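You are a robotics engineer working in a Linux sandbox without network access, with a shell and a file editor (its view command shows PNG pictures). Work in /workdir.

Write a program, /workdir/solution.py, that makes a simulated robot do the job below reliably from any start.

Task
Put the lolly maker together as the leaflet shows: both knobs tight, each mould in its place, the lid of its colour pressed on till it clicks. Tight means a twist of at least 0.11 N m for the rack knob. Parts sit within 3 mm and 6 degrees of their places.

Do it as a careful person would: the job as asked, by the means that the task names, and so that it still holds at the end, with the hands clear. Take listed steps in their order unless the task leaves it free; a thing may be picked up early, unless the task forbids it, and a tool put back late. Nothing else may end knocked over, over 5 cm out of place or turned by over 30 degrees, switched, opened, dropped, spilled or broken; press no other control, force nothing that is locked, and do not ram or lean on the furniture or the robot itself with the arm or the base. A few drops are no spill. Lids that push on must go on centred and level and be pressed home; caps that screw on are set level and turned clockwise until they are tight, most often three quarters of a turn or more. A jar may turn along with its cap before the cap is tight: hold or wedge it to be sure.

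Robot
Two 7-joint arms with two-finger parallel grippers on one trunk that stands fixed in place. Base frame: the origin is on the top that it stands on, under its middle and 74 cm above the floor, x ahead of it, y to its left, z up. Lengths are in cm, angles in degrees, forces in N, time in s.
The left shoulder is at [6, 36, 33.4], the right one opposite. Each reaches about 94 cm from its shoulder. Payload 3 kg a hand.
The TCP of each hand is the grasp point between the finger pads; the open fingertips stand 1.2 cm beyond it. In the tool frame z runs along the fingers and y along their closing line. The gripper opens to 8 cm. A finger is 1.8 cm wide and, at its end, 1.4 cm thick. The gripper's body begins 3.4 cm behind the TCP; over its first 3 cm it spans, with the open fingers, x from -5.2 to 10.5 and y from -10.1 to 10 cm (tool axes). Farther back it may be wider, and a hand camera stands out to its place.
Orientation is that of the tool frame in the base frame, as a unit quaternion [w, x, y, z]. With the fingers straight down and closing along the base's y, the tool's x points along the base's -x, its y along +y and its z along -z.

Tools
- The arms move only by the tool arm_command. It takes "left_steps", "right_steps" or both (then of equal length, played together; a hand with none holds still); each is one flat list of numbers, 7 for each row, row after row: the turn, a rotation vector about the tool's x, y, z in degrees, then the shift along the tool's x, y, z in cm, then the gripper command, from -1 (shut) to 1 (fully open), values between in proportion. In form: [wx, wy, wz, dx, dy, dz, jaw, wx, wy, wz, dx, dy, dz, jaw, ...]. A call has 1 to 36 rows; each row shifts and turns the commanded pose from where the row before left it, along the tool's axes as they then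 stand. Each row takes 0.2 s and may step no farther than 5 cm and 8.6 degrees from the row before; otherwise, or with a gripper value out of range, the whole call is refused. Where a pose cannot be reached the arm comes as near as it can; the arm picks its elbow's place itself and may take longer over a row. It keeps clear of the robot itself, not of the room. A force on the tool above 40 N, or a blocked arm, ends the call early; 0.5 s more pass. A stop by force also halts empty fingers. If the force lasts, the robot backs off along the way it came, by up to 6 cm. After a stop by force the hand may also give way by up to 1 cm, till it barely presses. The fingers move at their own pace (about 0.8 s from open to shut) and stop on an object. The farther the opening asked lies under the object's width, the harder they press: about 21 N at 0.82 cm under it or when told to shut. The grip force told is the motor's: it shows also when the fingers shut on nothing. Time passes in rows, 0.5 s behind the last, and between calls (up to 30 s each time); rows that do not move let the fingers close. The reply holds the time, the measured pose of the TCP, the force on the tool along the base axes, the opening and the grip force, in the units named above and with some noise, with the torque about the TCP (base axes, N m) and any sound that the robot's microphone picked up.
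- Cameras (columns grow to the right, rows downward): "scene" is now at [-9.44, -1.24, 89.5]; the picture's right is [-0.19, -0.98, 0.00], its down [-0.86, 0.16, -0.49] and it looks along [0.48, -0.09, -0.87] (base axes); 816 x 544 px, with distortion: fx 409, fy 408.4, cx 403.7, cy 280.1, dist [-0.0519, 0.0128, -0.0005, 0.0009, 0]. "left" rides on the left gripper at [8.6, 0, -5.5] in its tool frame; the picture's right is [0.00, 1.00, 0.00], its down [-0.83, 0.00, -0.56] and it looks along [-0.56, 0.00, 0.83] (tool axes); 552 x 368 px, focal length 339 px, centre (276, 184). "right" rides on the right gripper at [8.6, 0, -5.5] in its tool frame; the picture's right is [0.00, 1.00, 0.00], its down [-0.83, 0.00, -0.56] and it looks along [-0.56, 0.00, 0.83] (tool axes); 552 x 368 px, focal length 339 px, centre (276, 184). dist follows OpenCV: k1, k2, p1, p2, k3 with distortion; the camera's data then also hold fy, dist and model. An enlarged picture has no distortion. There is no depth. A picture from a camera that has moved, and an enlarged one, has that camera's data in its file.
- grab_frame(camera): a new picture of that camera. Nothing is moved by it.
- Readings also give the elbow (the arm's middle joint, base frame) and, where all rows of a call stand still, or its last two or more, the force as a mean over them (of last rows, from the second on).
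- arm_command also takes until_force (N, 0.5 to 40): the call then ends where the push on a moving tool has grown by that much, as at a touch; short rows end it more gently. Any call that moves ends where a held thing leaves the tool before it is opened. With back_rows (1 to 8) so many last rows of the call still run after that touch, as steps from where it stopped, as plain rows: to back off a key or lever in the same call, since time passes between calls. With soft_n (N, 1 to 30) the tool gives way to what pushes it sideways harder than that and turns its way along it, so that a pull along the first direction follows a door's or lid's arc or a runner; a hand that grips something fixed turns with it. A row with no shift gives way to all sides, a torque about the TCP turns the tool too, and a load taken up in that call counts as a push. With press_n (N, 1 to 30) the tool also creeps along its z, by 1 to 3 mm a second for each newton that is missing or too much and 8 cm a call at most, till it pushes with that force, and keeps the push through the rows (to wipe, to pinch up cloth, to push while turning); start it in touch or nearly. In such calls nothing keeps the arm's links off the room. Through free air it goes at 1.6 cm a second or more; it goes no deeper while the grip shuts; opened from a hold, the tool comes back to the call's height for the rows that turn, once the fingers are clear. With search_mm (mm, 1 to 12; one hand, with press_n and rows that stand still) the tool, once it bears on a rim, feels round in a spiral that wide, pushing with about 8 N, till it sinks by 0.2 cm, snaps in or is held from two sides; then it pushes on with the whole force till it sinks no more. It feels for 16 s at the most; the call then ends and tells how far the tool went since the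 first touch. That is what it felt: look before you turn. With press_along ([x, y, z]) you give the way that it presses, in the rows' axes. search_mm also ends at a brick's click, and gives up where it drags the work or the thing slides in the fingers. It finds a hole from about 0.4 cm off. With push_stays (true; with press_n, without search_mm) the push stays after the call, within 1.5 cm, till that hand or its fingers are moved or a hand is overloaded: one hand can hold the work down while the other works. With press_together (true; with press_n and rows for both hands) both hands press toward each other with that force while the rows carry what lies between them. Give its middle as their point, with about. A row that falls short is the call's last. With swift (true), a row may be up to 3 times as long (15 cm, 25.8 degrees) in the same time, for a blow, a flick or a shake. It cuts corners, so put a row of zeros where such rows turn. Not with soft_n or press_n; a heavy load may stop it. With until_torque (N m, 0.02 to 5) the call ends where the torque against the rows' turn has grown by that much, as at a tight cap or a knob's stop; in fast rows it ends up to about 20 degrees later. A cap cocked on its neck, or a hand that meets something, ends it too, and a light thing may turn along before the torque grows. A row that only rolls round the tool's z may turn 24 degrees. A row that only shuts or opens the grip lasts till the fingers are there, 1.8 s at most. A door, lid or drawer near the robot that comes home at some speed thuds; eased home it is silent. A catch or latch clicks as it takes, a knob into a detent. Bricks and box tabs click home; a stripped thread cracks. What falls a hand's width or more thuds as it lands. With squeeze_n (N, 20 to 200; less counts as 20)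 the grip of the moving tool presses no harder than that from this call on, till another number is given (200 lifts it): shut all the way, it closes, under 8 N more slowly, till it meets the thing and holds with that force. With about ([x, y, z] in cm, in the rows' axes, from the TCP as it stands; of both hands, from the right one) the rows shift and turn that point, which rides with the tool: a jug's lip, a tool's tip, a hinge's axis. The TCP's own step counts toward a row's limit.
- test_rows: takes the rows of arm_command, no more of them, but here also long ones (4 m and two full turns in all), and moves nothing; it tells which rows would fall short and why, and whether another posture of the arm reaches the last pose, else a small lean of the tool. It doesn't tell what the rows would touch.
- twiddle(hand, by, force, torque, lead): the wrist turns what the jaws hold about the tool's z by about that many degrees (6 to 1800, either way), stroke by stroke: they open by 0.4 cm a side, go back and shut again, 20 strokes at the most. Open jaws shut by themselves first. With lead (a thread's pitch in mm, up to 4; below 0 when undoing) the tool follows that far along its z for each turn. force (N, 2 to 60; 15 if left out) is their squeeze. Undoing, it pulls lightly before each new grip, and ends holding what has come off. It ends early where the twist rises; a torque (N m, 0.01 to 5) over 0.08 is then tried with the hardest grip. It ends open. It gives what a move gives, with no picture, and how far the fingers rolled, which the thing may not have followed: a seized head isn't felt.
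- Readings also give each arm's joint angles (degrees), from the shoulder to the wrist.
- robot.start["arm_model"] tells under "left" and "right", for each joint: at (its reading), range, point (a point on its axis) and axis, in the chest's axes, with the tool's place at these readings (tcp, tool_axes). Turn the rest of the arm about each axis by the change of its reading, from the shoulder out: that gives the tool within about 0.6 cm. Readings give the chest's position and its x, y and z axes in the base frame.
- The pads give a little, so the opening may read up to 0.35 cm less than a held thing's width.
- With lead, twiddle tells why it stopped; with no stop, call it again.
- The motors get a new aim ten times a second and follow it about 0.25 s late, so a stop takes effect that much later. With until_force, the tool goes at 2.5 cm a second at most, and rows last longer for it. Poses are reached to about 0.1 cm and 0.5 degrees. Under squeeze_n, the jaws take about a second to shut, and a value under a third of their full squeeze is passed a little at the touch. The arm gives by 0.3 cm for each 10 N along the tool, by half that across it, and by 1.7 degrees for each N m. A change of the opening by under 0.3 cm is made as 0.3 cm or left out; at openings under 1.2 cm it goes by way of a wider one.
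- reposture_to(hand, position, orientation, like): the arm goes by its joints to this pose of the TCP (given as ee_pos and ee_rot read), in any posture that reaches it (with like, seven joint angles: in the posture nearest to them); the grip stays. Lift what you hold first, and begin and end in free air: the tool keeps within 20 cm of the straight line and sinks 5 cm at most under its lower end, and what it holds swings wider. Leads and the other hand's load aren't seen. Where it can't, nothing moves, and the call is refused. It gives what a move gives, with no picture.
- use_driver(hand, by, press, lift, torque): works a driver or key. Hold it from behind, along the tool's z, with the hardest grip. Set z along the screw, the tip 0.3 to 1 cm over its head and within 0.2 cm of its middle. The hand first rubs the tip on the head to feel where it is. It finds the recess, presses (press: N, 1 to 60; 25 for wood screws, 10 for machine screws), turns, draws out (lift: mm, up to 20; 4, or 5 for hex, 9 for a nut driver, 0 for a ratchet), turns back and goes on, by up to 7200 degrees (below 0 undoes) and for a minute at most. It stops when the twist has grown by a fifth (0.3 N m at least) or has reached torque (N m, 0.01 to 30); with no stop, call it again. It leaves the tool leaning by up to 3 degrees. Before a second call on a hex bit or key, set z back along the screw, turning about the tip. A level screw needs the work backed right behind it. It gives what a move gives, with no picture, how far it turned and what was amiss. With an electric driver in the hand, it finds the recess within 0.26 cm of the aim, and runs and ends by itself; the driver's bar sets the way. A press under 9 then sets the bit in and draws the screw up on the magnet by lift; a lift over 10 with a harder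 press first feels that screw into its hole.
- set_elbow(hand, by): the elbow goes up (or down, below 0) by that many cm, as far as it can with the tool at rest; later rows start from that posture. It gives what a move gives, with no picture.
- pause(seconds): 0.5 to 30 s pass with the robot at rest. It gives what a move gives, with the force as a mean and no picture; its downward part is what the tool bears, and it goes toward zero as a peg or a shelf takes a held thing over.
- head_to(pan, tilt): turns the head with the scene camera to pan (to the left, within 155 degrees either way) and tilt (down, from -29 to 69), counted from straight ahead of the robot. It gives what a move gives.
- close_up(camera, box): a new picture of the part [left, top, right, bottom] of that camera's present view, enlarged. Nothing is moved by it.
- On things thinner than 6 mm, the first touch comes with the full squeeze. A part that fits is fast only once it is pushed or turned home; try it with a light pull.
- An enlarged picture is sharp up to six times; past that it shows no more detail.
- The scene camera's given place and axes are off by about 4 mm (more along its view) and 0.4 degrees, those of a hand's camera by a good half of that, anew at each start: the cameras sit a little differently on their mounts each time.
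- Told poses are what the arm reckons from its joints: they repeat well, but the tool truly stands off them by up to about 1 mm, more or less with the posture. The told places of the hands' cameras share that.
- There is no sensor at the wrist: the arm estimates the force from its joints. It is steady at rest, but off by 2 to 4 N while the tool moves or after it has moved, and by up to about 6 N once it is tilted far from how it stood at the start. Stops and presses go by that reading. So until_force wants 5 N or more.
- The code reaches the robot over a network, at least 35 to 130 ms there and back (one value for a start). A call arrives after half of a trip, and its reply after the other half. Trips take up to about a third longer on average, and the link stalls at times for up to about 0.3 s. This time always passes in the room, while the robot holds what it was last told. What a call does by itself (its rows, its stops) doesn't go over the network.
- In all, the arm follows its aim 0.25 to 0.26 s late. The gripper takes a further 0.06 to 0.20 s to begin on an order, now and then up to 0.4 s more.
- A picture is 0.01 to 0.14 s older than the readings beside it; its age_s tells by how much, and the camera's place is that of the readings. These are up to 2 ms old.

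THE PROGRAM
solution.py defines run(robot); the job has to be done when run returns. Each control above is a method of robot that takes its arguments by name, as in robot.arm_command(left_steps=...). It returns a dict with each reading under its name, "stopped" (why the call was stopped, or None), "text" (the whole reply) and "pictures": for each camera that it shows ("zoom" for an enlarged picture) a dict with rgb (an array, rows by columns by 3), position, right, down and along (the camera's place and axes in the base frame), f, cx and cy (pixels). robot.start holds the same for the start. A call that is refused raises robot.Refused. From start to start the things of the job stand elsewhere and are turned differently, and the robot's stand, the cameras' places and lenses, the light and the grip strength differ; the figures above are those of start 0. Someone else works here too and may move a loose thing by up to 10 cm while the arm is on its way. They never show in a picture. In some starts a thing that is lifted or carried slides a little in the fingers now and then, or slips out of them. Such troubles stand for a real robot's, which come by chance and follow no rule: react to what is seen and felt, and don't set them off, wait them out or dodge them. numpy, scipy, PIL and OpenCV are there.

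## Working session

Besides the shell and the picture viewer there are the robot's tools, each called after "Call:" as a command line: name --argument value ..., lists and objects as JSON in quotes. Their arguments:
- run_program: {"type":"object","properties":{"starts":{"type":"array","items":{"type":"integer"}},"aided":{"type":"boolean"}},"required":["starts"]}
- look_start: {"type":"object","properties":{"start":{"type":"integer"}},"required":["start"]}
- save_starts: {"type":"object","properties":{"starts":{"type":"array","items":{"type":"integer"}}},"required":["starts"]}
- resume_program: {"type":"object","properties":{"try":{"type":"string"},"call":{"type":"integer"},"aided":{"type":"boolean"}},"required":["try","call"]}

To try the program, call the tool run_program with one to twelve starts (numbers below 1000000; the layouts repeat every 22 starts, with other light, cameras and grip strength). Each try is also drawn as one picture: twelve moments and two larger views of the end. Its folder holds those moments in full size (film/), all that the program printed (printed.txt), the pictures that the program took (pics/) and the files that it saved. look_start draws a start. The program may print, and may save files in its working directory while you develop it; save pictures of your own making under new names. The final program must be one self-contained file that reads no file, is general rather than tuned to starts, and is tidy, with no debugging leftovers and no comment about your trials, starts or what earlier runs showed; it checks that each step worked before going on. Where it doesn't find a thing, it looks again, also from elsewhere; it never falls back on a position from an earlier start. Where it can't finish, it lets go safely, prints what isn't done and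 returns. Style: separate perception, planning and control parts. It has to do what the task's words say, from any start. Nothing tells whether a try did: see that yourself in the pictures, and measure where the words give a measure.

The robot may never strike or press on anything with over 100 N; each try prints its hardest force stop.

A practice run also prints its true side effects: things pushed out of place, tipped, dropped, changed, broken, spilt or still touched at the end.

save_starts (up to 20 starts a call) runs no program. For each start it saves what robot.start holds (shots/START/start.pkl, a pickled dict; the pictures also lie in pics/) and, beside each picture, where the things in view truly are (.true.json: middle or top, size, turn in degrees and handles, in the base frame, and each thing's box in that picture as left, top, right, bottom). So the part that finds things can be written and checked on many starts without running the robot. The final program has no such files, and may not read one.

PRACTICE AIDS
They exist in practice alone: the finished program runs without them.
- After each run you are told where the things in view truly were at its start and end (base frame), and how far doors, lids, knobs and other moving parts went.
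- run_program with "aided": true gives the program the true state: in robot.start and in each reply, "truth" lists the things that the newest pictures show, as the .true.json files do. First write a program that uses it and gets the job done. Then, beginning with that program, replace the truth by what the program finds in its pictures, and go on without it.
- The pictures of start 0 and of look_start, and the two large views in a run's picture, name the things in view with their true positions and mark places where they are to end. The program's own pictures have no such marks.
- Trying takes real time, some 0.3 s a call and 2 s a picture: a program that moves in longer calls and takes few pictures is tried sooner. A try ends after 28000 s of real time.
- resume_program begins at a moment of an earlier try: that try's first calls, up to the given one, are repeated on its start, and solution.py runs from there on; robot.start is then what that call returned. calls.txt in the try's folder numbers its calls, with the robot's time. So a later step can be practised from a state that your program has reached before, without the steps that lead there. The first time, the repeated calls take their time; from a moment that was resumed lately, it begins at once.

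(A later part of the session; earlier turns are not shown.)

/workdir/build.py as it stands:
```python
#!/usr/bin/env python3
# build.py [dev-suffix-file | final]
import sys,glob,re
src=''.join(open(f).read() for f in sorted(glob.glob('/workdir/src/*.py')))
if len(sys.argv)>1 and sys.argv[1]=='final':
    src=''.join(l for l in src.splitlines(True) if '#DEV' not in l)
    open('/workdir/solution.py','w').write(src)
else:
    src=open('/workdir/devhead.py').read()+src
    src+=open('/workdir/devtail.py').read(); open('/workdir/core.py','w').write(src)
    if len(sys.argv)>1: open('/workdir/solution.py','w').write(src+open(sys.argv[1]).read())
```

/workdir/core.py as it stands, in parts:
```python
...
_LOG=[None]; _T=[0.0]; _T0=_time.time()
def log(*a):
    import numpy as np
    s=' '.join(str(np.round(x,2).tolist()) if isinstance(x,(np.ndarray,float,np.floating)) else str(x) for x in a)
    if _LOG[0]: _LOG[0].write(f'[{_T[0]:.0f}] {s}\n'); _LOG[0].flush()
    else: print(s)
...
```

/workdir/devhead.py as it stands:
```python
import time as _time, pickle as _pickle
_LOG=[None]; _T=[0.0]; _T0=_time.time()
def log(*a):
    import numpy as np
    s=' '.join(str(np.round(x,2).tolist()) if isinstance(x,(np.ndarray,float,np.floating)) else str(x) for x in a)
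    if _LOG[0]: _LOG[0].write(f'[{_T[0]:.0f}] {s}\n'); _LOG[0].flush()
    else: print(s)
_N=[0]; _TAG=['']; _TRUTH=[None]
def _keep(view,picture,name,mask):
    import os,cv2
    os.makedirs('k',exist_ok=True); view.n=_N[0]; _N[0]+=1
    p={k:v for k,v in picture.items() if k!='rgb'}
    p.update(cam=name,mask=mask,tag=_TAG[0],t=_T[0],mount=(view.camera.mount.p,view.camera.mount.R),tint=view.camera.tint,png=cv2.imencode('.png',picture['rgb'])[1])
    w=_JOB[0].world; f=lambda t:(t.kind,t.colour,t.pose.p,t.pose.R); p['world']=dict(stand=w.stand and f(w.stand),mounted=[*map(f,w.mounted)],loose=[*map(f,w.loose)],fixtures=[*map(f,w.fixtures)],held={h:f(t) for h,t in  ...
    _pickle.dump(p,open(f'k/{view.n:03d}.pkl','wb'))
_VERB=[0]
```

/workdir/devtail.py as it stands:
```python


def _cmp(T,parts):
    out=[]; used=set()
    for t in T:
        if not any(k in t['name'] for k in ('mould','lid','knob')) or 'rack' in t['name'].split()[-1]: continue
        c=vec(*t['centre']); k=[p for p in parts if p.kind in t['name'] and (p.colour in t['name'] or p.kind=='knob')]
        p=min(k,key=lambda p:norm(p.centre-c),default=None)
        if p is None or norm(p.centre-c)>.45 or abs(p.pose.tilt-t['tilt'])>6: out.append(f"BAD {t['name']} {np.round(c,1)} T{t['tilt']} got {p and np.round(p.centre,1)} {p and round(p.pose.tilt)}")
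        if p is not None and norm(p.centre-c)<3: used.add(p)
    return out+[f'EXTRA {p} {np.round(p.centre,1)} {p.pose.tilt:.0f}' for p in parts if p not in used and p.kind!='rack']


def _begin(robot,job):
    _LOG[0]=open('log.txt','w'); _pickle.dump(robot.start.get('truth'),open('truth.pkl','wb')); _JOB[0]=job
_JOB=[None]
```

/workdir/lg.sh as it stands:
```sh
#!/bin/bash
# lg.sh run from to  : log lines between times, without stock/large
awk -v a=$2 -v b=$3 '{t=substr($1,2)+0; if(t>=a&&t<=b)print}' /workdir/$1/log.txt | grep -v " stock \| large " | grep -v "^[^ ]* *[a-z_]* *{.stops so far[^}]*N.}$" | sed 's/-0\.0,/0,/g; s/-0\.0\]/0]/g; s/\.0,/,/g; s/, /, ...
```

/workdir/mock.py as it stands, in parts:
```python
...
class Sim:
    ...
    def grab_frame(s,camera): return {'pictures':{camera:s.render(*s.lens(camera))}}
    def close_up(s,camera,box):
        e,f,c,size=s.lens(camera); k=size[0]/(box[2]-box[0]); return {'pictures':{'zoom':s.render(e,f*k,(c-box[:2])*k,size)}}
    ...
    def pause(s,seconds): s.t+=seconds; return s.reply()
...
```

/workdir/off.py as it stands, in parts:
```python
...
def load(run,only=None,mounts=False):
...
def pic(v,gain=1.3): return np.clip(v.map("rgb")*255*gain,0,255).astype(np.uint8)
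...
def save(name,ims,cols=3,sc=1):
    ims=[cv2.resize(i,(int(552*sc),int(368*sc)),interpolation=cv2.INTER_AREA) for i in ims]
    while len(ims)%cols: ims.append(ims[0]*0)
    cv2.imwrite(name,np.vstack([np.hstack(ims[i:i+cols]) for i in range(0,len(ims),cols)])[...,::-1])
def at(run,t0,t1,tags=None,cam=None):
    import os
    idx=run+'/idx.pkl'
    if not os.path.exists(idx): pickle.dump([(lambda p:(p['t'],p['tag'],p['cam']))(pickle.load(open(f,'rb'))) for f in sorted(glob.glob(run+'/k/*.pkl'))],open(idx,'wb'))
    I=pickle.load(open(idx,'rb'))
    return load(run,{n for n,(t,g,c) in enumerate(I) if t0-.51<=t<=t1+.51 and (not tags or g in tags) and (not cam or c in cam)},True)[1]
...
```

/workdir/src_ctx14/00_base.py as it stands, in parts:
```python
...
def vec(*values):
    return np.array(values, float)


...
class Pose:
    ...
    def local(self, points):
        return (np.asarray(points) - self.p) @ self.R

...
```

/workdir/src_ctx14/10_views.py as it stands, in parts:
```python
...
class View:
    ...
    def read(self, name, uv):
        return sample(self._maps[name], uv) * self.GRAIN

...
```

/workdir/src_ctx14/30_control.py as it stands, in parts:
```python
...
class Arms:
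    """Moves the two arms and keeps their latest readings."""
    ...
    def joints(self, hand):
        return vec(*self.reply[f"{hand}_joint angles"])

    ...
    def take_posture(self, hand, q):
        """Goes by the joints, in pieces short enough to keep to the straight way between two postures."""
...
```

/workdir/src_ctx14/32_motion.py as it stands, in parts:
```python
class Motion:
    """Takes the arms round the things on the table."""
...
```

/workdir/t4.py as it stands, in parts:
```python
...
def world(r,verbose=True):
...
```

```bash
cd /workdir; for s in 221 229; do t=$(grep -m1 TROUBLE runs/043_start$s/log.txt | sed 's/\[\([0-9]*\)\].*/\1/'); echo "== $s $t"; ./lg.sh runs/043_start$s $((t-50)) $((t+25)) 170 | grep -v rolled | tail -24; done
```

```text
== 221 488
[446] closed right gap 2.56 for 2.64 force [0.5,0.5,0.0]
[449] closed right gap 2.59 for 2.64 force [-0.8,0.1,0.0]
[452] closed right gap 2.45 for 2.64 force [-0.7,0.2,1.3]
[456] stand [-0.2,0.03,0.01] 0.57 sup 0.75 0.42
[456] seated knob [-0.01,-0.01,0.06] tilt 0.79 sup 0.99 0.79
[460] STEP the right knob
[460] pick knob [77.23,10.49,1.55] tilt 0.0 left place 0 2.64 4.84 cost 3.53 [8.7,51.97,16.43,69.93,-14.89,60.12,-72.52]
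[474] confirm knob [77.23,10.49,1.55] shift 0.03 sup 0.99 1.0 share 0.77
[474] joint [77.23,10.51,1.55] tilt 0.0 sup 1.0
[479] advance left short [-0.03,-0.01,0.02] force [0.6,-1.4,0.6]
[480] closed left gap 2.59 for 2.64 force [0.9,-1.3,0.5]
[483] held [-0.01,0,-0.01] [0,0.41,0] sup 1.0 0.59 gap 2.59
[483] STEP the right knob
[483] place left [51.92,11.79,6.24] tilt 0.41 4.04 cost 1.23 [8.84,13.12,18.45,133.65,-6.65,34.02,-78.4]
[488] stand [-0.07,0.43,-0.01] -0.84 sup 0.29 0.41
[488] TROUBLE the stand is not where it was 
== 229 522
[472] closed right gap 2.52 for 2.64 force [1.8,0.3,1.1]
[474] closed right gap 2.58 for 2.64 force [0.2,0,-1.5]
[477] closed right gap 2.58 for 2.64 force [1.8,2.1,0.7]
[481] closed right gap 2.49 for 2.64 force [1.7,1.5,-0.9]
[485] stand [-0.18,-0.12,0.0] 0.13 sup 0.73 0.37
[485] seated knob [-0.01,-0.01,-0.09] tilt 0.94 sup 0.93 0.78
[489] STEP the right knob
[489] pick knob [84.59,13.79,0.75] tilt 0.0 left place -16 2.64 4.84 cost 4.42 [19.76,55.37,-6.37,66.85,10.03,42.37,-11.98]
[503] confirm knob [84.59,13.79,0.75] shift 0.06 sup 1.0 1.0 share 0.78
[503] joint [84.56,13.79,0.75] tilt 0.0 sup 1.0
[509] advance left short [-0.01,0,-0.04] force [0.3,0.1,-0.2]
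[510] closed left gap 2.58 for 2.64 force [0.2,0,0.0]
[513] held [0.02,0,-0.01] [0.02,0.4,-0.01] sup 0.92 0.58 gap 2.58
[513] STEP the right knob
[513] place left [47.38,14.83,6.45] tilt 16.4 4.04 cost 1.4 [22.12,10.84,3.44,132.56,5.65,52.35,-165.73]
[522] stand [0.4,-0.05,-0.01] 0.63 sup 0.27 0.51
[522] TROUBLE the stand is not where it was 
```

```bash
cd /workdir; for s in 228 230 233; do t=$(grep -m1 TROUBLE runs/043_start$s/log.txt | sed 's/\[\([0-9]*\)\].*/\1/'); echo "== $s $t"; ./lg.sh runs/043_start$s $((t-40)) $((t+3)) 170 | grep -v rolled | tail -13; done
```

```text
== 228 1206
[1180] sunk [0.06,-0.04,-0.03] force [-2.3,0.8,2.4]
[1182] {'heard': 'snap'}
[1182] press 12 [41.74,12.55,9.15] [-4.6,1.8,13.0]
[1186] stand [-0.01,0.03,-0.02] 0.08 sup 0.72 0.25
[1186] seated green lid [0,-0.02,-0.27] tilt 0.38 sup 1.0 0.48
[1186] STEP the green lid at the front left
[1186] pick green lid [62.14,12.5,3.01] tilt 128.93 left pass -115 0.5 2.9 cost 11.04 [7.17,27.65,18.23,111.73,-30.42,48.09,-60.16]
[1196] confirm green lid [62.14,12.5,3.01] shift 0.02 sup 0.96 1.0 share 0.78
[1196] joint [62.14,12.46,3.0] tilt 129.05 sup 0.95
[1202] advance left short [0.01,0.01,0.05] force [-0.6,2,-0.5]
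[1203] closed left gap 0.4 for 0.5 force [-0.4,2.2,-0.2]
[1206] STOP row 11 (left hand): the held thing left the tool 
[1206] TROUBLE the green lid slipped out of the left hand 
== 230 868
[836] sunk [-0.04,-0.02,0.38] force [0.4,-1.2,-0.1]
[842] STOP row 7 (left hand): force 
[842] sunk [-0.03,-0.01,0.2] force [-0.3,-1.4,0.1]
[846] stand [0.03,0,0.0] 0.35 sup 0.91 0.46
[846] seated red mould [0.02,-0.01,0.15] tilt 0.32 sup 0.82 0.56
[846] STEP the yellow mould at the back middle
[846] pick yellow mould [47.19,-13.33,3.3] tilt 0.0 right place 0 3.35 5.35 cost 3.69 [24.13,7.17,4.59,143.35,-1.16,29.51,-23.57]
[860] confirm yellow mould [47.19,-13.33,3.3] shift 0.01 sup 1.0 1.0 share 0.75
[860] joint [47.17,-13.34,3.32] tilt 0.0 sup 0.99
[864] advance right short [0.05,0.05,-0.02] force [0.8,1.7,-0.6]
[865] closed right gap 3.43 for 3.35 force [0.7,1.6,-0.6]
[868] STOP row 9 (right hand): the held thing left the tool 
[868] TROUBLE the yellow mould slipped out of the right hand 
== 233 1223
[1200] sunk [-0.03,-0.01,0.04] force [-0.8,-1,2.4]
[1202] {'heard': 'snap'}
[1202] press 12 [48.07,-4.64,9.48] [-1.8,-2.3,12.8]
[1206] stand [0.05,0.06,0] 0.06 sup 0.69 0.36
[1206] seated green lid [-0.02,-0.01,-0.15] tilt 0.33 sup 1.0 0.46
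[1206] STEP the red lid at the front middle
[1206] pick red lid [74.6,18.83,2.51] tilt 69.04 left move 0.0 0.7 2.8 cost 24.84 [9.65,36.39,3.96,96.68,4.35,39.73,51.76]
[1217] confirm red lid [74.6,18.83,2.51] shift 0.08 sup 0.93 1.0 share 0.7
[1217] joint [74.58,18.85,2.51] tilt 69.28 sup 0.88
[1221] advance left short [-0.01,0,-0.06] force [-0.5,0.7,-0.5]
[1222] closed left gap 0.32 for 0.7 force [0.5,-0.5,1.6]
[1223] STOP row 4 (left hand): the held thing left the tool 
[1223] TROUBLE the red lid slipped out of the left hand 
```

```bash
cd /workdir; cat t45.py; for r in 043_start221 043_start229 040_start203 035_start134 036_start154 029_start121 029_start105; do OMP_NUM_THREADS=1 python - $r <<'E'
import sys,glob,pickle
from off import *
run='runs/'+sys.argv[1]
import re
L=open(run+'/log.txt').read()
t=float(re.search(r'\[(\d+)\] TROUBLE the stand is not',L).group(1))
try:
    a=[v for v in at(run,t-45,t+1) if v.world is not None]; b=[v for v in at(run,t+40,t+110) if v.world is not None]
    s0,s1=a[0].world.stand.pose,b[-1].world.stand.pose
    print(run,t,'from',s0.p.round(1),round(s0.yaw),'shift in stand frame',s0.local(s1.p).round(1),'turn',round(s1.yaw-s0.yaw,1))
except Exception as e: print(run,t,repr(e))
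E
done
```

```text
from off import *
import sys
run=sys.argv[1]
for t0,t1 in eval(sys.argv[2]):
    for v in at(run,t0,t1)[-1:]:
        s=v.world.stand; print(round(v.t),v.tag,s.pose.p,round(s.pose.yaw,1),'studs',[s.pose((*a,0))[:2].round(1) for a in STUDS])
runs/043_start221 488.0 from [45.8  3.   0. ] 54 shift in stand frame [2.2 0.6 0. ] turn -0.3
runs/043_start229 522.0 from [42.6  5.4  0. ] 63 shift in stand frame [ 2.5 -0.3  0. ] turn 1.1
runs/040_start203 499.0 from [44.3  1.1  0. ] 45 shift in stand frame [ 2.  -0.1  0. ] turn 0.6
runs/035_start134 549.0 from [45.2  4.1  0. ] 34 shift in stand frame [ 4.5 -0.5  0. ] turn -6.4
runs/036_start154 559.0 from [46.5  0.4  0. ] 40 shift in stand frame [0.5 2.2 0. ] turn -11.3
runs/029_start121 565.0 from [43.7  8.3  0. ] 23 shift in stand frame [ 3.2 -0.6  0. ] turn -1.0
runs/029_start105 1138.0 from [42.1  2.6  0. ] 45 shift in stand frame [ 0. -0.  0.] turn 0.1
```

```bash
cd /workdir; awk '$2>452 && $2<490' runs/043_start221/calls.txt | tr '\n' ';'; echo; grep -h "screw " runs/043_start221/log.txt runs/043_start229/log.txt runs/040_start203/log.txt runs/035_start134/log.txt runs/029_start121/log.txt | cut -c1-170; echo; for s in 228 230 233 235 237; do grep -m1 "screw " runs/043_start$s/log.txt | cut -c1-170; done; cat src/20_kin.py
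```

```text
385 452.7 s arm_command;386 453.9 s arm_command;387 456.0 s arm_command;388 456.1 s grab_frame;389 457.4 s arm_command;390 459.9 s arm_command;391 463.3 s reposture_to;392 465.1 s reposture_to;393 467.0 s reposture_to;394 469.6 s reposture_to;395 471.2 s reposture_to;396 472.9 s reposture_to;397 473.9 s arm_command;398 473.9 s close_up;399 475.7 s arm_command;400 478.5 s arm_command;401 479.4 s arm_command;402 480.4 s arm_command;403 483.4 s arm_command;404 483.4 s grab_frame;405 485.2 s reposture_to;406 486.5 s reposture_to;407 487.8 s reposture_to;408 488.5 s arm_command;409 488.6 s grab_frame;
[276] screw right [-24.39, 10.82, 63.75, 146.57, -19.64, 30.07, -57.85] [-13.33, 18.14, 39.96, 132.68, -20.43, 34.96, -83.85]
[571] screw left [2.14, 14.81, 22.48, 133.28, -10.23, 33.41, -34.11] [0.63, 9.64, 41.24, 143.05, -12.64, 30.28, -0.98]
[298] screw right [-24.27, 11.52, 66.44, 146.77, -21.29, 30.3, -62.11] [-37.34, 14.6, 61.26, 143.19, -24.6, 32.07, -73.16]
[610] screw left [2.27, 7.3, 20.8, 143.68, -5.25, 29.58, -28.73] [0.36, 10.71, 43.56, 142.23, -14.51, 30.76, -7.69]
[284] screw right [-29.14, 3.4, 71.89, 151.91, -7.08, 27.21, -56.13] [-22.27, 25.26, 51.98, 129.37, -32.27, 39.03, -81.96]
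[565] screw left [4.69, 17.64, 23.35, 129.37, -12.1, 34.96, -37.37] [15.59, 4.43, 27.59, 147.94, -4.34, 28.2, 1.49]
[339] screw right [-9.04, 9.44, 55.47, 145.84, -15.82, 29.71, -33.87] [-24.26, 27.85, 52.09, 126.46, -34.3, 40.87, -94.35]
[637] screw left [-22.4, 32.95, 49.17, 118.29, -35.83, 44.7, -103.58] [18.69, 12.85, 28.37, 137.01, -11.45, 32.16, 28.99]
[334] screw right [20.25, 11.26, 33.75, 139.92, -12.07, 31.24, -19.37] [-30.65, 27.01, 55.77, 129.58, -35.64, 40.13, -105.88]
[657] screw left [-18.6, 25.4, 42.75, 124.49, -27.22, 39.55, -55.07] [29.52, 13.73, 22.82, 134.92, -9.79, 32.77, 38.38]

[313] screw right [-23.35, 13.21, 65.32, 145.47, -23.69, 31.12, -64.2] [-40.69, 12.19, 63.81, 145.69, -21.79, 30.69, -72.26]
[324] screw right [-17.93, 11.17, 58.46, 145.14, -19.06, 30.36, -47.81] [-9.42, 22.36, 36.57, 126.12, -21.78, 37.64, -92.82]
[283] screw right [-26.12, 14.6, 60.67, 143.09, -24.5, 32.02, -63.78] [0.85, 18.76, 26.22, 128.26, -14.13, 35.62, -83.91]
[322] screw right [-8.11, 16.84, 52.99, 138.53, -24.67, 33.63, -45.98] [-34.45, 22.11, 54.95, 134.18, -30.95, 36.81, -85.34]
[291] screw right [-29.76, -0.08, 76.93, 153.34, 0.19, 26.67, -59.02] [2.34, 13.28, 27.6, 136.28, -11.45, 32.42, -95.1]


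# ======================================================================
# Planning: kinematics, clearance and paths
# ======================================================================

class Chain:
    """Kinematics and outline of one arm, on batches of joint angles."""

    EASY = vec(0, 0, 0, 115, 0, 65, -20)

    def __init__(self, model, chest):
        self.at = vec(*model["at"])
        self.low, self.high = np.array(model["range"], float).T
        self.axes = unit(np.array(model["axis"], float))
        self.points = np.array(model["point"], float) + chest
        self.tool = Pose(vec(*model["tcp"]) + chest, Rotation.from_matrix(np.transpose(model["tool_axes"])).as_matrix())
        self.cross = np.array([np.cross(np.eye(3), a) for a in self.axes])
        self.shoulder = self.points[0]
        self.link, self.centres, self.radii = map(np.array, zip(*self._outline()))

    def _outline(self):
        """Balls that cover the arm, as (link, centre, radius)."""
        p, a = self.points, self.axes
        forearm = a[4] * np.sign(a[4] @ (p[4] - p[3]))
        below_elbow = p[4] - forearm * ((p[4] - p[3]) @ forearm)
        inward = -a[5] * np.sign(a[5][1] * p[0][1])    # the arms are mirror images
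        runs = [(0, p[0] * (1, 1, 0) + 5 * Z, p[0] - 12 * Z, 4, 7.5),
                (1, p[1] - 6 * a[1], p[1] + 6 * a[1], 3, 7.0),
                (2, p[1] + 0.3 * (p[2] - p[1]), p[2] + 0.2 * (p[1] - p[2]), 4, 6.8),
                (3, p[3] - 5.5 * a[3], p[3] + 5.5 * a[3], 3, 6.5),
                (4, below_elbow + 3 * forearm, below_elbow + 17 * forearm, 4, 6.5),
                (5, p[4] - 15 * forearm + 4 * inward, p[4] + 7 * inward, 4, 5.5),
                (5, p[4] - 15 * forearm, p[4], 3, 5.3),
                (6, self.tool((0, 0, -23)), self.tool((0, 0, -15)), 3, 5.0),
                (7, self.tool((0, -7, -9.5)), self.tool((0, 7, -9.5)), 4, 4.0),
                (7, self.tool((0, -8.3, -5.3)), self.tool((0, 8.3, -5.3)), 6, 2.9),
                (7, self.tool((-3.8, 0, -6.3)), self.tool((8.9, 0, -6.8)), 2, 2.5),
                (7, self.tool((0, -4.8, -0.7)), self.tool((0, 4.8, -0.7)), 5, 2.1)]
        return [(link, centre, radius) for link, start, end, count, radius in runs
                for centre in np.linspace(start, end, count)]

    def _motions(self, q):
        """How each link has moved from the model's posture: rotations and shifts."""
        angle = np.radians(np.atleast_2d(q) - self.at)[:, :, None, None]
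        own = np.eye(3) + np.sin(angle) * self.cross + (1 - np.cos(angle)) * (self.cross @ self.cross)
        rots, shifts = [np.broadcast_to(np.eye(3), own[:, 0].shape)], [np.zeros((len(own), 3))]
        for i in range(7):
            rots.append(rots[i] @ own[:, i])
            shifts.append(shifts[i] + (rots[i] - rots[i + 1]) @ self.points[i])
        return np.stack(rots, 1), np.stack(shifts, 1)

    def tools(self, q):
        rots, shifts = self._motions(q)
        return rots[:, 7] @ self.tool.p + shifts[:, 7], rots[:, 7] @ self.tool.R

    def pose(self, q):
        p, rot = self.tools(q)
        return Pose(p[0], rot[0])

    def balls(self, q):
        rots, shifts = self._motions(q)
        return np.einsum("nbij,bj->nbi", rots[:, self.link], self.centres) + shifts[:, self.link]

    def margin(self, q):
        """Degrees to the nearest joint limit, or to the stretched elbow."""
        return np.minimum(np.minimum(q - self.low, self.high - q).min(-1), q[..., 3] - 30)

    def solve(self, p, rot, q, rounds=40, relax=0.25):
        """Inverse kinematics from the seeds q; spare freedom goes into staying off the limits."""
        q = np.array(q, float)
        low, high = self.low + 1.5, self.high - 1.5
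        low[3] = 31.0
        for k in range(rounds + 1):
            rots, shifts = self._motions(q)
            tcp = rots[:, 7] @ self.tool.p + shifts[:, 7]
            twist = Rotation.from_matrix(rot @ np.swapaxes(rots[:, 7] @ self.tool.R, 1, 2)).as_rotvec()
            error = np.hstack([(p - tcp) / 30, twist])
            if k == rounds:
                return q, (norm(error[:, :3]) < 0.002) & (norm(twist) < 0.005)
            axes = np.einsum("njab,jb->nja", rots[:, :7], self.axes)
            points = np.einsum("njab,jb->nja", rots[:, :7], self.points) + shifts[:, :7]
            jac = np.concatenate([np.cross(axes, tcp[:, None] - points) / 30, axes], 2)
            room = np.minimum(q - low, high - q)
            give = np.clip(room / 6, 0.15, 1)[:, :, None]
            push = (np.exp((low - q) / 12) - np.exp((q - high) / 12)) + np.radians(self.EASY - q) * 0.08
            push *= relax * (k < rounds - 6)
            wanted = error - np.einsum("nja,nj->na", jac, push)
            normal = np.swapaxes(jac, 1, 2) @ (give * jac) + 4e-4 * np.eye(6)
            step = (give * jac @ np.linalg.solve(normal, wanted[..., None]))[..., 0] + push
            step /= np.maximum(1, np.abs(step).max(1, keepdims=True) / 0.45)
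            q = np.clip(q + np.degrees(step), low, high)

    def shifted(self, q, by):
        """The postures that carry on from q when the tool is shifted, and whether they do."""
        p, rot = self.tools(q)
        after, solved = self.solve(p + by, rot, np.atleast_2d(q), rounds=16, relax=0.03)
        return after, solved & (np.abs(after - q).max(1) < 60)

    def seeds(self, p, rot, now):
        """Starting postures for the inverse kinematics, several for each tool pose."""
        wrist = p - 20.7 * rot[:, :, 2] - self.shoulder
        bearing = np.degrees(np.arctan2(wrist[:, 1], wrist[:, 0])) * self.axes[0][2]
        seeds = [np.tile(now, (len(p), 1))]
        for roll, swung in ((-160, 0), (-45, 0), (70, 0), (-45, 70), (-45, -70)):
            seed = np.tile(vec(0, abs(swung) / 2, swung, 115 + abs(swung) / 2, -swung / 2, 65, roll), (len(p), 1))
            seed[:, 0] = bearing - swung
            seeds.append(seed)
        return np.stack(seeds, 1)


MAST = [Cone(axis_pose((0, 0, 0), Z), 0, 6.0, 8, 6.0),
        Cone(axis_pose((0, 0, 0), unit(vec(-0.15, 0, 1))), 0, 5.0, 95, 5.0)]


class Space:
    """What one arm has to keep clear of while the other one stands still."""

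    SPARE = vec(1.2, 1.2, 3, 3, 3, 1, 1, 0.5)    # for each link, the further room that it keeps from the other arm

    def __init__(self, chain, solids, ceiling, other_chain, other_q, load, barred, leeway):
        self.chain, self.solids, self.ceiling, self.barred = chain, list(solids) + MAST, ceiling, barred
        self.other, self.other_arm = other_chain.balls(other_q), other_chain.link < 7
        self.radii = chain.radii - leeway * (chain.link < 2)
        self.spans = (chain.radii[:, None] + other_chain.radii - leeway * (other_chain.link < 2)
                      + np.maximum.outer(self.SPARE[chain.link], self.SPARE[other_chain.link]))
        self.load = np.zeros((0, 4)) if load is None else balls_round(load)

    def rooms(self, q, travelling=True):
        """For each posture, the least room (cm) round the arm and its height over the ceiling.

        When the arm is not travelling, the gripper and its load are left to a finer check.
        """
        chain, link = self.chain, self.chain.link
        balls, radii, arm, hand = chain.balls(q), self.radii, (link >= 2) & (link < 7), link == 7
        wrist, shoulder, shunned = link >= 5, link <= 2, self.other_arm | travelling
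        robot = np.min([self._apart(balls[:, wrist], balls[:, shoulder], radii[wrist, None] + radii[shoulder] - 0.5),
                        self._apart(balls[:, arm], self.other, self.spans[arm]),
                        self._apart(balls[:, hand], self.other[:, shunned], self.spans[hand][:, shunned])], 0)
        balls, radii = balls[:, arm | (hand & travelling)], radii[arm | (hand & travelling)]
        if travelling:
            p, rot = chain.tools(q)
            balls = np.concatenate([balls, p[:, None] + self.load[:, :3] @ np.swapaxes(rot, 1, 2)], 1)
            radii = np.concatenate([radii, self.load[:, 3]])
        room, height = (distance_to(self.solids, balls, 14) - radii).min(1), (balls[..., 2] - radii).min(1)
        return np.array([np.min([room, robot, height], 0), height - self.ceiling * travelling])

    @staticmethod
    def _apart(a, b, spans):
        square = (a * a).sum(-1)[:, :, None] + (b * b).sum(-1)[:, None] - 2 * a @ np.swapaxes(b, 1, 2)
        return (np.sqrt(np.maximum(square, 0)) - spans).min((1, 2))

    def postures(self, poses, now, travelling=True):
        """Postures for the tool poses: for each, the index of its pose, its joint angles and its cost."""
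        chain = self.chain
        p, rot = np.array([pose.p for pose in poses]), np.array([pose.R for pose in poses])
        seeds = chain.seeds(p, rot, now)
        index = np.repeat(np.arange(len(poses)), seeds.shape[1])
        q, solved = chain.solve(p[index], rot[index], seeds.reshape(-1, 7))
        _, distinct = np.unique(np.column_stack([index, np.rint(q / 25)])[solved], axis=0, return_index=True)
        index, q = index[solved][distinct], q[solved][distinct]
        cost = self.cost(q, now, travelling) if len(q) else np.zeros(0)
        usable = np.isfinite(cost)
        return index[usable], q[usable], cost[usable]

    def cost(self, q, now, travelling=True):
        room, margin = self.rooms(q, travelling).min(0), self.chain.margin(q)
        cost = (12 / (margin + 1) + 3 / np.maximum(room, 0.1) + np.abs(q - now) @ vec(1, 1, 1, 1, 1, 1, 0.6) / 400
                + np.maximum(np.abs(q[:, [2, 4]]) - 60, 0).sum(1) / 100
                + np.maximum(np.abs(q[:, 2]) - 100, 0) / 15 + np.maximum(-35 - q[:, 1], 0) / 10
                + np.maximum(-10 - q[:, 5], 0) / 3
                + np.maximum(q[:, 0] + q[:, 2] * np.cos(np.radians(q[:, 1])) - 30, 0) / 35 + self.shunning(q))
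        return np.where((room > 1.0) & (margin > 2.5), cost, np.inf)

    def shunning(self, q):
        """What it costs that postures are like those which the arm has failed to get to."""
        return sum(10 * (np.abs(q - barred)[:, :5].max(1) < 22) for barred in self.barred)

    def path(self, start, goal, wanted=2.5):
        """Waypoints from one posture to another, or None."""
        ends = self.rooms(np.array([start, goal])).T - 0.2

        def is_free(a, b):
            steps = np.linspace(a, b, int(np.abs(b - a).max() / 2.5) + 2)
            eased = [end[:, None] + np.abs(steps - q).max(1) / 12 for end, q in zip(ends, (start, goal))]
            return (self.rooms(steps) >= np.minimum(wanted, np.minimum(*eased))).all()

        if len(self.load):
            route = self._straight(start, goal, is_free)
            if route:
                return route[1:]
        route = [start, goal] if is_free(start, goal) else self._straight(start, goal, is_free)
        route = route or self._explore(start, goal, is_free)
        if route is None:
            return None
        short = [route[0]]
        while len(route) > 1:
            route = route[max(k for k in range(1, len(route)) if k == 1 or is_free(route[0], route[k])):]
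            short.append(route[0])
        return short[1:]

    def _straight(self, start, goal, is_free):
        """Tries to take the tool along the straight line, then along ever higher arches."""
        ends = self.chain.tools(np.array([start, goal]))[0]
        count = int(norm(ends[1] - ends[0]) / 20 + np.abs(goal - start)[:6].max() / 70) + 1
        for rise in (0, 2, 5, 9, 14, 22):
            postures, places = np.linspace(start, goal, count + 1), np.linspace(*ends, count + 1)
            vias, _ = self.chain.shifted(postures, places + rise * Z - self.chain.tools(postures)[0])
            for route in ([start, *vias[1:-1], goal], [start, *vias, goal]):
                if all(is_free(a, b) for a, b in itertools.pairwise(route)):
                    return route
        return None

    def _explore(self, start, goal, is_free):
        """Grows a tree of free moves from both ends until they meet."""
        random = np.random.default_rng(0)
        low = np.maximum(np.minimum(start, goal) - 45, self.chain.low + 4)
        high = np.minimum(np.maximum(start, goal) + 45, self.chain.high - 4)
        trees = [[[start]], [[goal]]]
        for k in range(800):
            grown, waiting = trees[k % 2], trees[1 - k % 2]
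            aim = random.uniform(low, high)
            branch = min(grown, key=lambda b: norm(b[-1] - aim))
            new = branch[-1] + unit(aim - branch[-1]) * min(45, norm(aim - branch[-1]))
            if is_free(branch[-1], new):
                grown.append(branch + [new])
                facing = min(waiting, key=lambda b: norm(b[-1] - new))
                if is_free(new, facing[-1]):
                    return (grown[-1] + facing[::-1])[::1 if k % 2 == 0 else -1]
        return None


def balls_round(thing):
    """Balls (x, y, z, radius) that cover a held thing."""
    if thing.kind == "rack":
        balls = [(x, y, 0.4, 1.4) for x in np.linspace(-7.5, 7.5, 7) for y in np.linspace(-4.5, 4.5, 5)]
        balls += [(*stud, 0.4, 1.5) for stud in STUDS]
    else:
        along_axis = {"mould": ((1, 1.7), (3.3, 1.8), (5.6, 2.0)), "knob": ((0.75, 1.5),),
                      "lid": ((-4.2, 0.8), (-2.5, 0.8), (0.2, 2.1), (2.6, 1.1))}
        balls = [(0, 0, z, radius) for z, radius in along_axis[thing.kind]]
    balls = np.array(balls, float)
    return np.column_stack([thing.pose(balls[:, :3]), balls[:, 3]])


def viewing(target, heading, elevation, distance):
    """The tool pose at which the hand's camera looks down on the target from that distance."""
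    rot = pointing_down(heading, elevation - 90 + CAMERA_PITCH)
    return Pose(target - direction(heading, 90 + elevation) * distance - rot @ CAMERA_AT, rot)


def viewpoints(target, distance, earlier, solids):
    """Tool poses for a look at the target, and a cost for each: clear lines unlike the earlier ones are cheap."""
    ways = [(heading, elevation) for heading in range(0, 360, 30) for elevation in (48, 60, 72, 86)]
    poses = [viewing(target, heading, elevation, distance) for heading, elevation in ways]
    costs = []
    for pose, (_, elevation) in zip(poses, ways):
        eye = pose(CAMERA_AT)
        apart = min([angle_between(eye - target, view.pose.p - target) for view in earlier], default=90)
        costs.append(abs(elevation - 64) / 15 + max(50 - apart, 0) / 8
                     + 8 * hidden_by(solids, target + circle(0.8, 0.5, 4), eye).mean())
    return poses, np.array(costs)
```

```bash
cd /workdir; cat off.py | head -50; cat > t51.py <<'E'
from off import *
P=[]
for run,t0,t1 in (('043_start221',482,490),('043_start229',512,524),('040_start203',488,500),('035_start134',538,550)):
    V=at('runs/'+run,t0,t1); print(run,[(v.n,round(v.t),v.tag) for v in V])
    P+=[pic(v) for v in V[:2]]
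save('a.png',P,4,0.7)
E
python t51.py
```

```text
from core import *
import pickle,glob,time
np.set_printoptions(linewidth=200,suppress=True,precision=2)
def load(run,only=None,mounts=False):
    import os
    cams={'scene':Camera('scene',.6),'left':Camera('left',.25),'right':Camera('right',.25)}; V=[]
    for n,f in enumerate(sorted(glob.glob(run+'/k/*.pkl'))):
        if only is not None and n not in only: continue
        p=pickle.load(open(f,'rb')); p['rgb']=cv2.imdecode(p['png'],1); c=cams[p['cam']]
        if mounts: c.mount=Pose(*p['mount']); c.tint=p['tint']; c.slack=.05 if norm(c.mount.p)>0 else c.slack
        v=View(p,c); m=p['mask']; v.mask_robot([Box(Pose(a,b),h) for a,b,h in m[0]] if isinstance(m[0],list) else [] if m[0] is None else hand_boxes(v.told@CAMERA_IN_TOOL.inverse(),m[0],False),*m[1:]); v.world=unpack(p.get('world')); v.tag,v.n,v.t=p['tag'],n,p['t']; V.append(v)
    return (pickle.load(open(run+'/truth.pkl','rb')) if os.path.exists(run+'/truth.pkl') else None),V,cams
def pic(v,gain=1.3): return np.clip(v.map("rgb")*255*gain,0,255).astype(np.uint8)
def draw(view,things,gain=1.3):
    im=np.clip(view.map("rgb")*255*gain,0,255).astype(np.uint8).copy()
    for t in things:
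        P,n=outline(t,view)
        for u,v in view.project(P):
            if 0<=u<im.shape[1]-1 and 0<=v<im.shape[0]-1: im[int(round(v)),int(round(u))]=(255,255,255) if t.kind not in('stand','leaflet') else (255,0,255)
    return im
def classes(v):
    m={k:v.map(k) for k in v._maps}; m["slate"]=m["grey"]*0; c=lambda k,col:m[k][...,None]*np.array(col)
    im=c('red',(255,0,0))+c('yellow',(255,255,0))+c('green',(0,255,0))+c('blue',(0,80,255))+c('wood',(120,70,30))+c('table',(30,70,60))+c('white',(200,200,200))+c('slate',(90,0,110))
    return (np.clip(im,0,255)*v.open[...,None]).astype(np.uint8)
def save(name,ims,cols=3,sc=1):
    ims=[cv2.resize(i,(int(552*sc),int(368*sc)),interpolation=cv2.INTER_AREA) for i in ims]
    while len(ims)%cols: ims.append(ims[0]*0)
    cv2.imwrite(name,np.vstack([np.hstack(ims[i:i+cols]) for i in range(0,len(ims),cols)])[...,::-1])
def at(run,t0,t1,tags=None,cam=None):
    import os
    idx=run+'/idx.pkl'
    if not os.path.exists(idx): pickle.dump([(lambda p:(p['t'],p['tag'],p['cam']))(pickle.load(open(f,'rb'))) for f in sorted(glob.glob(run+'/k/*.pkl'))],open(idx,'wb'))
    I=pickle.load(open(idx,'rb'))
    return load(run,{n for n,(t,g,c) in enumerate(I) if t0-.51<=t<=t1+.51 and (not tags or g in tags) and (not cam or c in cam)},True)[1]
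def tool_of(v): return v.told@CAMERA_IN_TOOL.inverse()

def unpack(d):
    if not d: return None
    w=World(); f=lambda e:e and Thing(e[0],e[1],Pose(e[2],e[3])); w.stand,w.leaflet=f(d['stand']),f(d['leaflet']); w.mounted,w.loose,w.fixtures=([*map(f,d[k])] for k in('mounted','loose','fixtures')); w.held={h:f(t) for h,t in d['held'].items()}
    w.tools={h:Pose(*e) for h,e in d['tools'].items()}; w.inhand=[w.in_hand(h,w.tools[h]) for h in w.held]; return w
043_start221 [(54, 483, 'held'), (55, 488, 'aim')]
043_start229 [(54, 513, 'held'), (55, 522, 'aim')]
040_start203 [(52, 491, 'held'), (53, 499, 'aim')]
035_start134 [(60, 540, 'held'), (61, 549, 'aim')]
```

View /workdir/a.png

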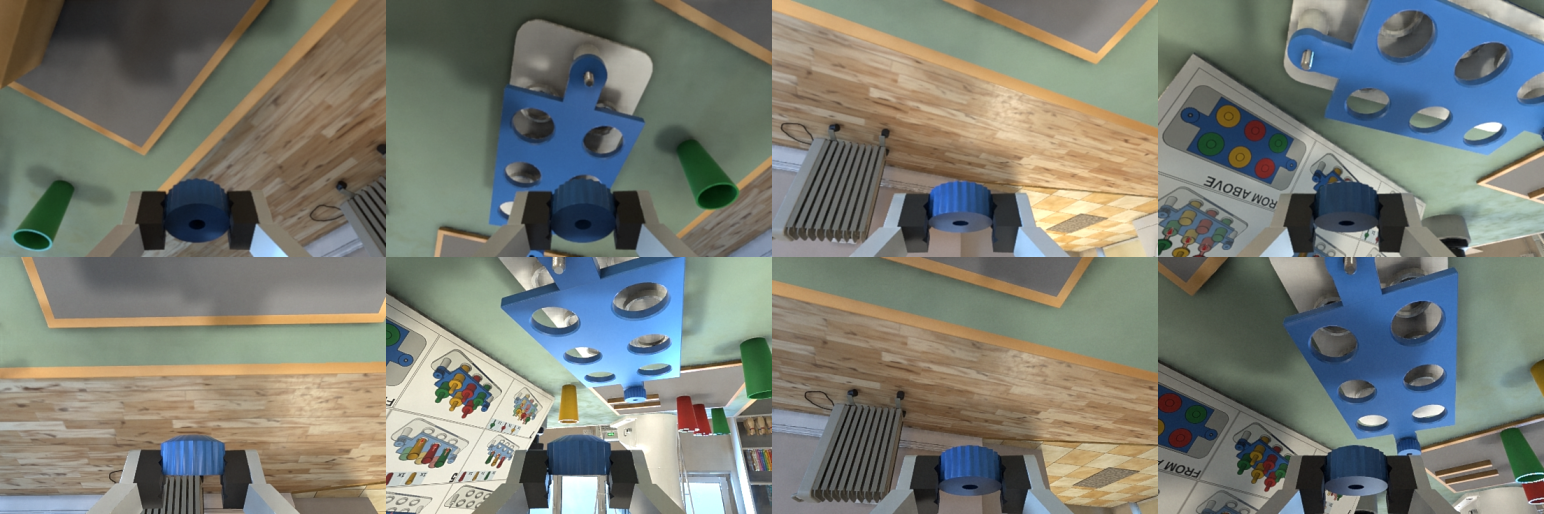

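```bash
cd /workdir; ls shots | head -30 | tr '\n' ' '; cat > d12.py <<'E'

def run(robot):
    import pickle
    def truth(tag):
        r=robot.grab_frame(camera='scene')
        s=[t for t in r.get('truth',[]) if 'stand' in str(t.get('name',t))[:40]]
        print(tag,r.get('t'),[{k:v for k,v in t.items() if k in('middle','turn','turned','yaw')} or t for t in s], r.get('left_ee_pos'), r.get('left_finger_gap'))
    truth('resumed')
    start=dict(pickle.load(open('/workdir/shots/1/start.pkl','rb'))); start.update({k:v for k,v in robot.start.items() if k!='pictures'})
    class R:
        Refused=robot.Refused
        def __getattr__(s,n): return getattr(robot,n)
    r=R(); r.start=start
    _LOG[0]=open('log.txt','w')
    A=Arms(r)
    A.take_posture('right',Motion.PARKED); truth('right parked')
    q0=A.joints('left')
    A.take_posture('left',vec(8.7,51.97,16.43,69.93,-14.89,60.12,-72.52)); truth('left at knob')
    A.take_posture('left',vec(8.84,13.12,18.45,133.65,-6.65,34.02,-78.4)); truth('left back')
E
./build.py d12.py; python - <<'E'
import json,glob
f=glob.glob('/workdir/shots/1/pics/*scene*.true.json')[0]; print(str(json.load(open(f)))[:500])
E
```

```text
0 1 10 11 12 13 14 15 16 17 18 19 2 20 21 3 4 5 6 7 8 9 {'time_s': 0.0, 'things': [{'name': 'lolly stand', 'centre': [45.8, 3.1, 3.0], 'size': [25.0, 11.6, 6.0], 'yaw': 54.0, 'tilt': 0, 'foot_top_z': [0.0, 6.0], 'box': [330, 240, 421, 304]}, {'name': 'mould rack', 'centre': [20.9, -16.0, 2.2], 'size': [24.2, 10.8, 0.8], 'yaw': 46.0, 'tilt': 0, 'foot_top_z': [1.8, 2.6], 'box': [417, 310, 500, 383]}, {'name': 'red lolly mould', 'centre': [26.9, -23.4, 4.1], 'size': [3.6, 3.4, 6.6], 'yaw': 46.0, 'tilt': 0, 'foot_top_z': [0.8, 7.4], 'box': [475, 305, 492
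```

```bash
cd /workdir; python - <<'E'
s=open('d12.py').read()
a=s.index("        s=[t for t"); b=s.index("    truth('resumed')")
s=s[:a]+"""        T=r.get('truth') or []
        T=T.get('things',[]) if isinstance(T,dict) else T
        print(tag,r.get('t'),[(t['centre'],t['yaw']) for t in T if t['name']=='lolly stand'],r.get('left_ee_pos'),r.get('left_finger_gap'))
"""+s[b:]
open('d12.py','w').write(s)
E
./build.py d12.py; python -c "import ast;ast.parse(open('solution.py').read())"
```

```text
(no output)
```

Call:
resume_program --try "runs/043_start221" --call 390 --aided true

```text
start 221: the program ran to its end; ended at 472 s after 10 calls; force stops 0; side effects: none; picture: runs/044_start221/film.png
truly, at the start (base frame, cm): lolly stand middle [45.8, 3.1, 3.0], turned 54.0 degrees; mould rack middle [20.9, -16.0, 2.2], turned 46.0 degrees; red lolly mould middle [26.9, -23.4, 4.1], turned 46.0 degrees; yellow lolly mould middle [34.9, -26.2, 4.1], turned -125.0 degrees; green lolly mould middle [32.5, -37.0, 3.3], turned 146.0 degrees; green lolly mould middle [60.1, 0.1, 3.3], turned -100.0 degrees; red lolly mould middle [52.3, -17.4, 3.3], turned 140.0 degrees; yellow lolly mould middle [45.3, -20.7, 3.3], turned 8.0 degrees; rack knob middle [54.0, 29.0, 0.8], turned 47.0 degrees; rack knob middle [77.3, 10.6, 1.6], turned 119.0 degrees; red lolly lid middle [71.4, 22.6, 5.5], turned 45.0 degrees; yellow lolly lid middle [62.3, 34.6, 2.2], turned -39.0 degrees; green lolly lid middle [71.4, 33.2, 5.5], turned 45.0 degrees; green lolly lid middle [82.0, 39.4, 2.3], turned 51.0 degrees; red lolly lid middle [66.1, 27.9, 5.5], turned 45.0 degrees; yellow lolly lid middle [76.7, 27.9, 5.5], turned 45.0 degrees
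truly, at the end (base frame, cm): lolly stand middle [46.7, 5.1, 3.0], turned 53.0 degrees; mould rack middle [46.7, 5.1, 4.4], turned 53.0 degrees; red lolly mould middle [26.9, -23.4, 4.1], turned 46.0 degrees; yellow lolly mould middle [34.9, -26.2, 4.1], turned -125.0 degrees; green lolly mould middle [32.5, -37.0, 3.3], turned 146.0 degrees; green lolly mould middle [60.1, 0.1, 3.3], turned -100.0 degrees; red lolly mould middle [52.3, -17.4, 3.3], turned 140.0 degrees; yellow lolly mould middle [45.3, -20.7, 3.3], turned 8.0 degrees; rack knob middle [40.2, -3.5, 5.5], turned -115.0 degrees; rack knob middle [77.3, 10.6, 1.6], turned 119.0 degrees; red lolly lid middle [71.4, 22.6, 5.5], turned 45.0 degrees; yellow lolly lid middle [62.3, 34.6, 2.2], turned -39.0 degrees; green lolly lid middle [71.4, 33.2, 5.5], turned 45.0 degrees; green lolly lid middle [82.0, 39.4, 2.3], turned 51.0 degrees; red lolly lid middle [66.1, 27.9, 5.5], turned 45.0 degrees; yellow lolly lid middle [76.7, 27.9, 5.5], turned 45.0 degrees
resumed None [([46.5, 4.8, 4.8], 53.0)] None None
right parked None [([46.7, 5.1, 3.0], 53.0)] None None
left at knob None [([46.7, 5.1, 3.0], 53.0)] None None
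left back None [([46.7, 5.1, 3.0], 53.0)] None None
```

```bash
cd /workdir; ls runs/044_start221 runs/044_start221/film runs/044_start221/pics; tail -14 runs/044_start221/calls.txt; python - <<'E'
import cv2,glob,numpy as np
f=sorted(glob.glob('/workdir/runs/044_start221/pics/*scene*.png'))[0]
im=cv2.imread(f); c=im[190:330,300:470]; c=cv2.resize(c,None,fx=4,fy=4,interpolation=cv2.INTER_CUBIC)
g=sorted(glob.glob('/workdir/runs/044_start221/film/*'))[0]; b=cv2.imread(g); print(f,g,b.shape)
b=cv2.resize(b,(int(b.shape[1]*560/b.shape[0]),560))
cv2.imwrite('/workdir/a.png',np.hstack([c,b]))
E
```

```text
runs/044_start221:
calls.txt
film
film.png
log.txt
pics
printed.txt
solution.py

runs/044_start221/film:
00_0s.png
01_23s.png
02_53s.png
03_79s.png
04_102s.png
05_129s.png
06_188s.png
07_235s.png
08_293s.png
09_364s.png
10_460s.png
11_472s.png

runs/044_start221/pics:
434_scene.json
434_scene.png
437_scene.json
437_scene.png
440_scene.json
440_scene.png
443_scene.json
443_scene.png
387 456.0 s arm_command
388 456.1 s grab_frame
389 457.4 s arm_command
390 459.9 s arm_command
391 460.0 s grab_frame
392 462.1 s reposture_to
393 464.9 s reposture_to
394 464.9 s grab_frame
395 466.6 s reposture_to
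396 468.2 s reposture_to
397 468.3 s grab_frame
398 470.0 s reposture_to
399 471.6 s reposture_to
400 471.7 s grab_frame
/workdir/runs/044_start221/pics/434_scene.png /workdir/runs/044_start221/film/00_0s.png (400, 640, 3)
```

View /workdir/a.png

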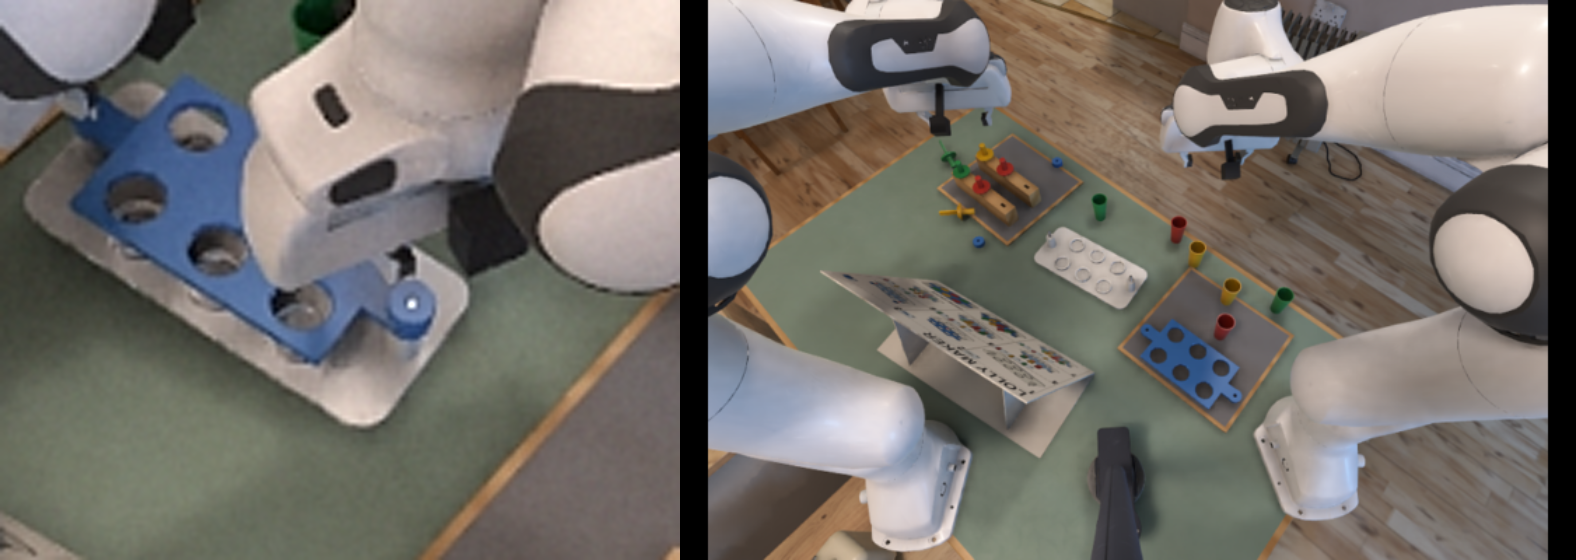

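```bash
cd /workdir; cat > d13.py <<'E'

def run(robot):
    s=robot.start
    print({k:v for k,v in s.items() if k.startswith('left') or k in('t','stopped','heard')})
    def truth(r,tag):
        T=r.get('truth') or []
        T=T.get('things',[]) if isinstance(T,dict) else T
        print(tag,[(t['name'],t['centre'],t['yaw'],t['tilt']) for t in T if t['name'] in('lolly stand','mould rack')])
    truth(robot.grab_frame(camera='left'),'left')
    truth(robot.close_up(camera='scene',box=[280,180,430,280]),'zoom')
    truth(robot.grab_frame(camera='right'),'right')
    for k in range(3):
        r=robot.pause(seconds=0.5); print(r['t'],r['left_finger_gap'],r['left_contact_force'],r['left_ee_pos'],r.get('heard'))
        truth(robot.close_up(camera='scene',box=[280,180,430,280]),'zoom')
E
./build.py d13.py
```

```text
(no output)
```

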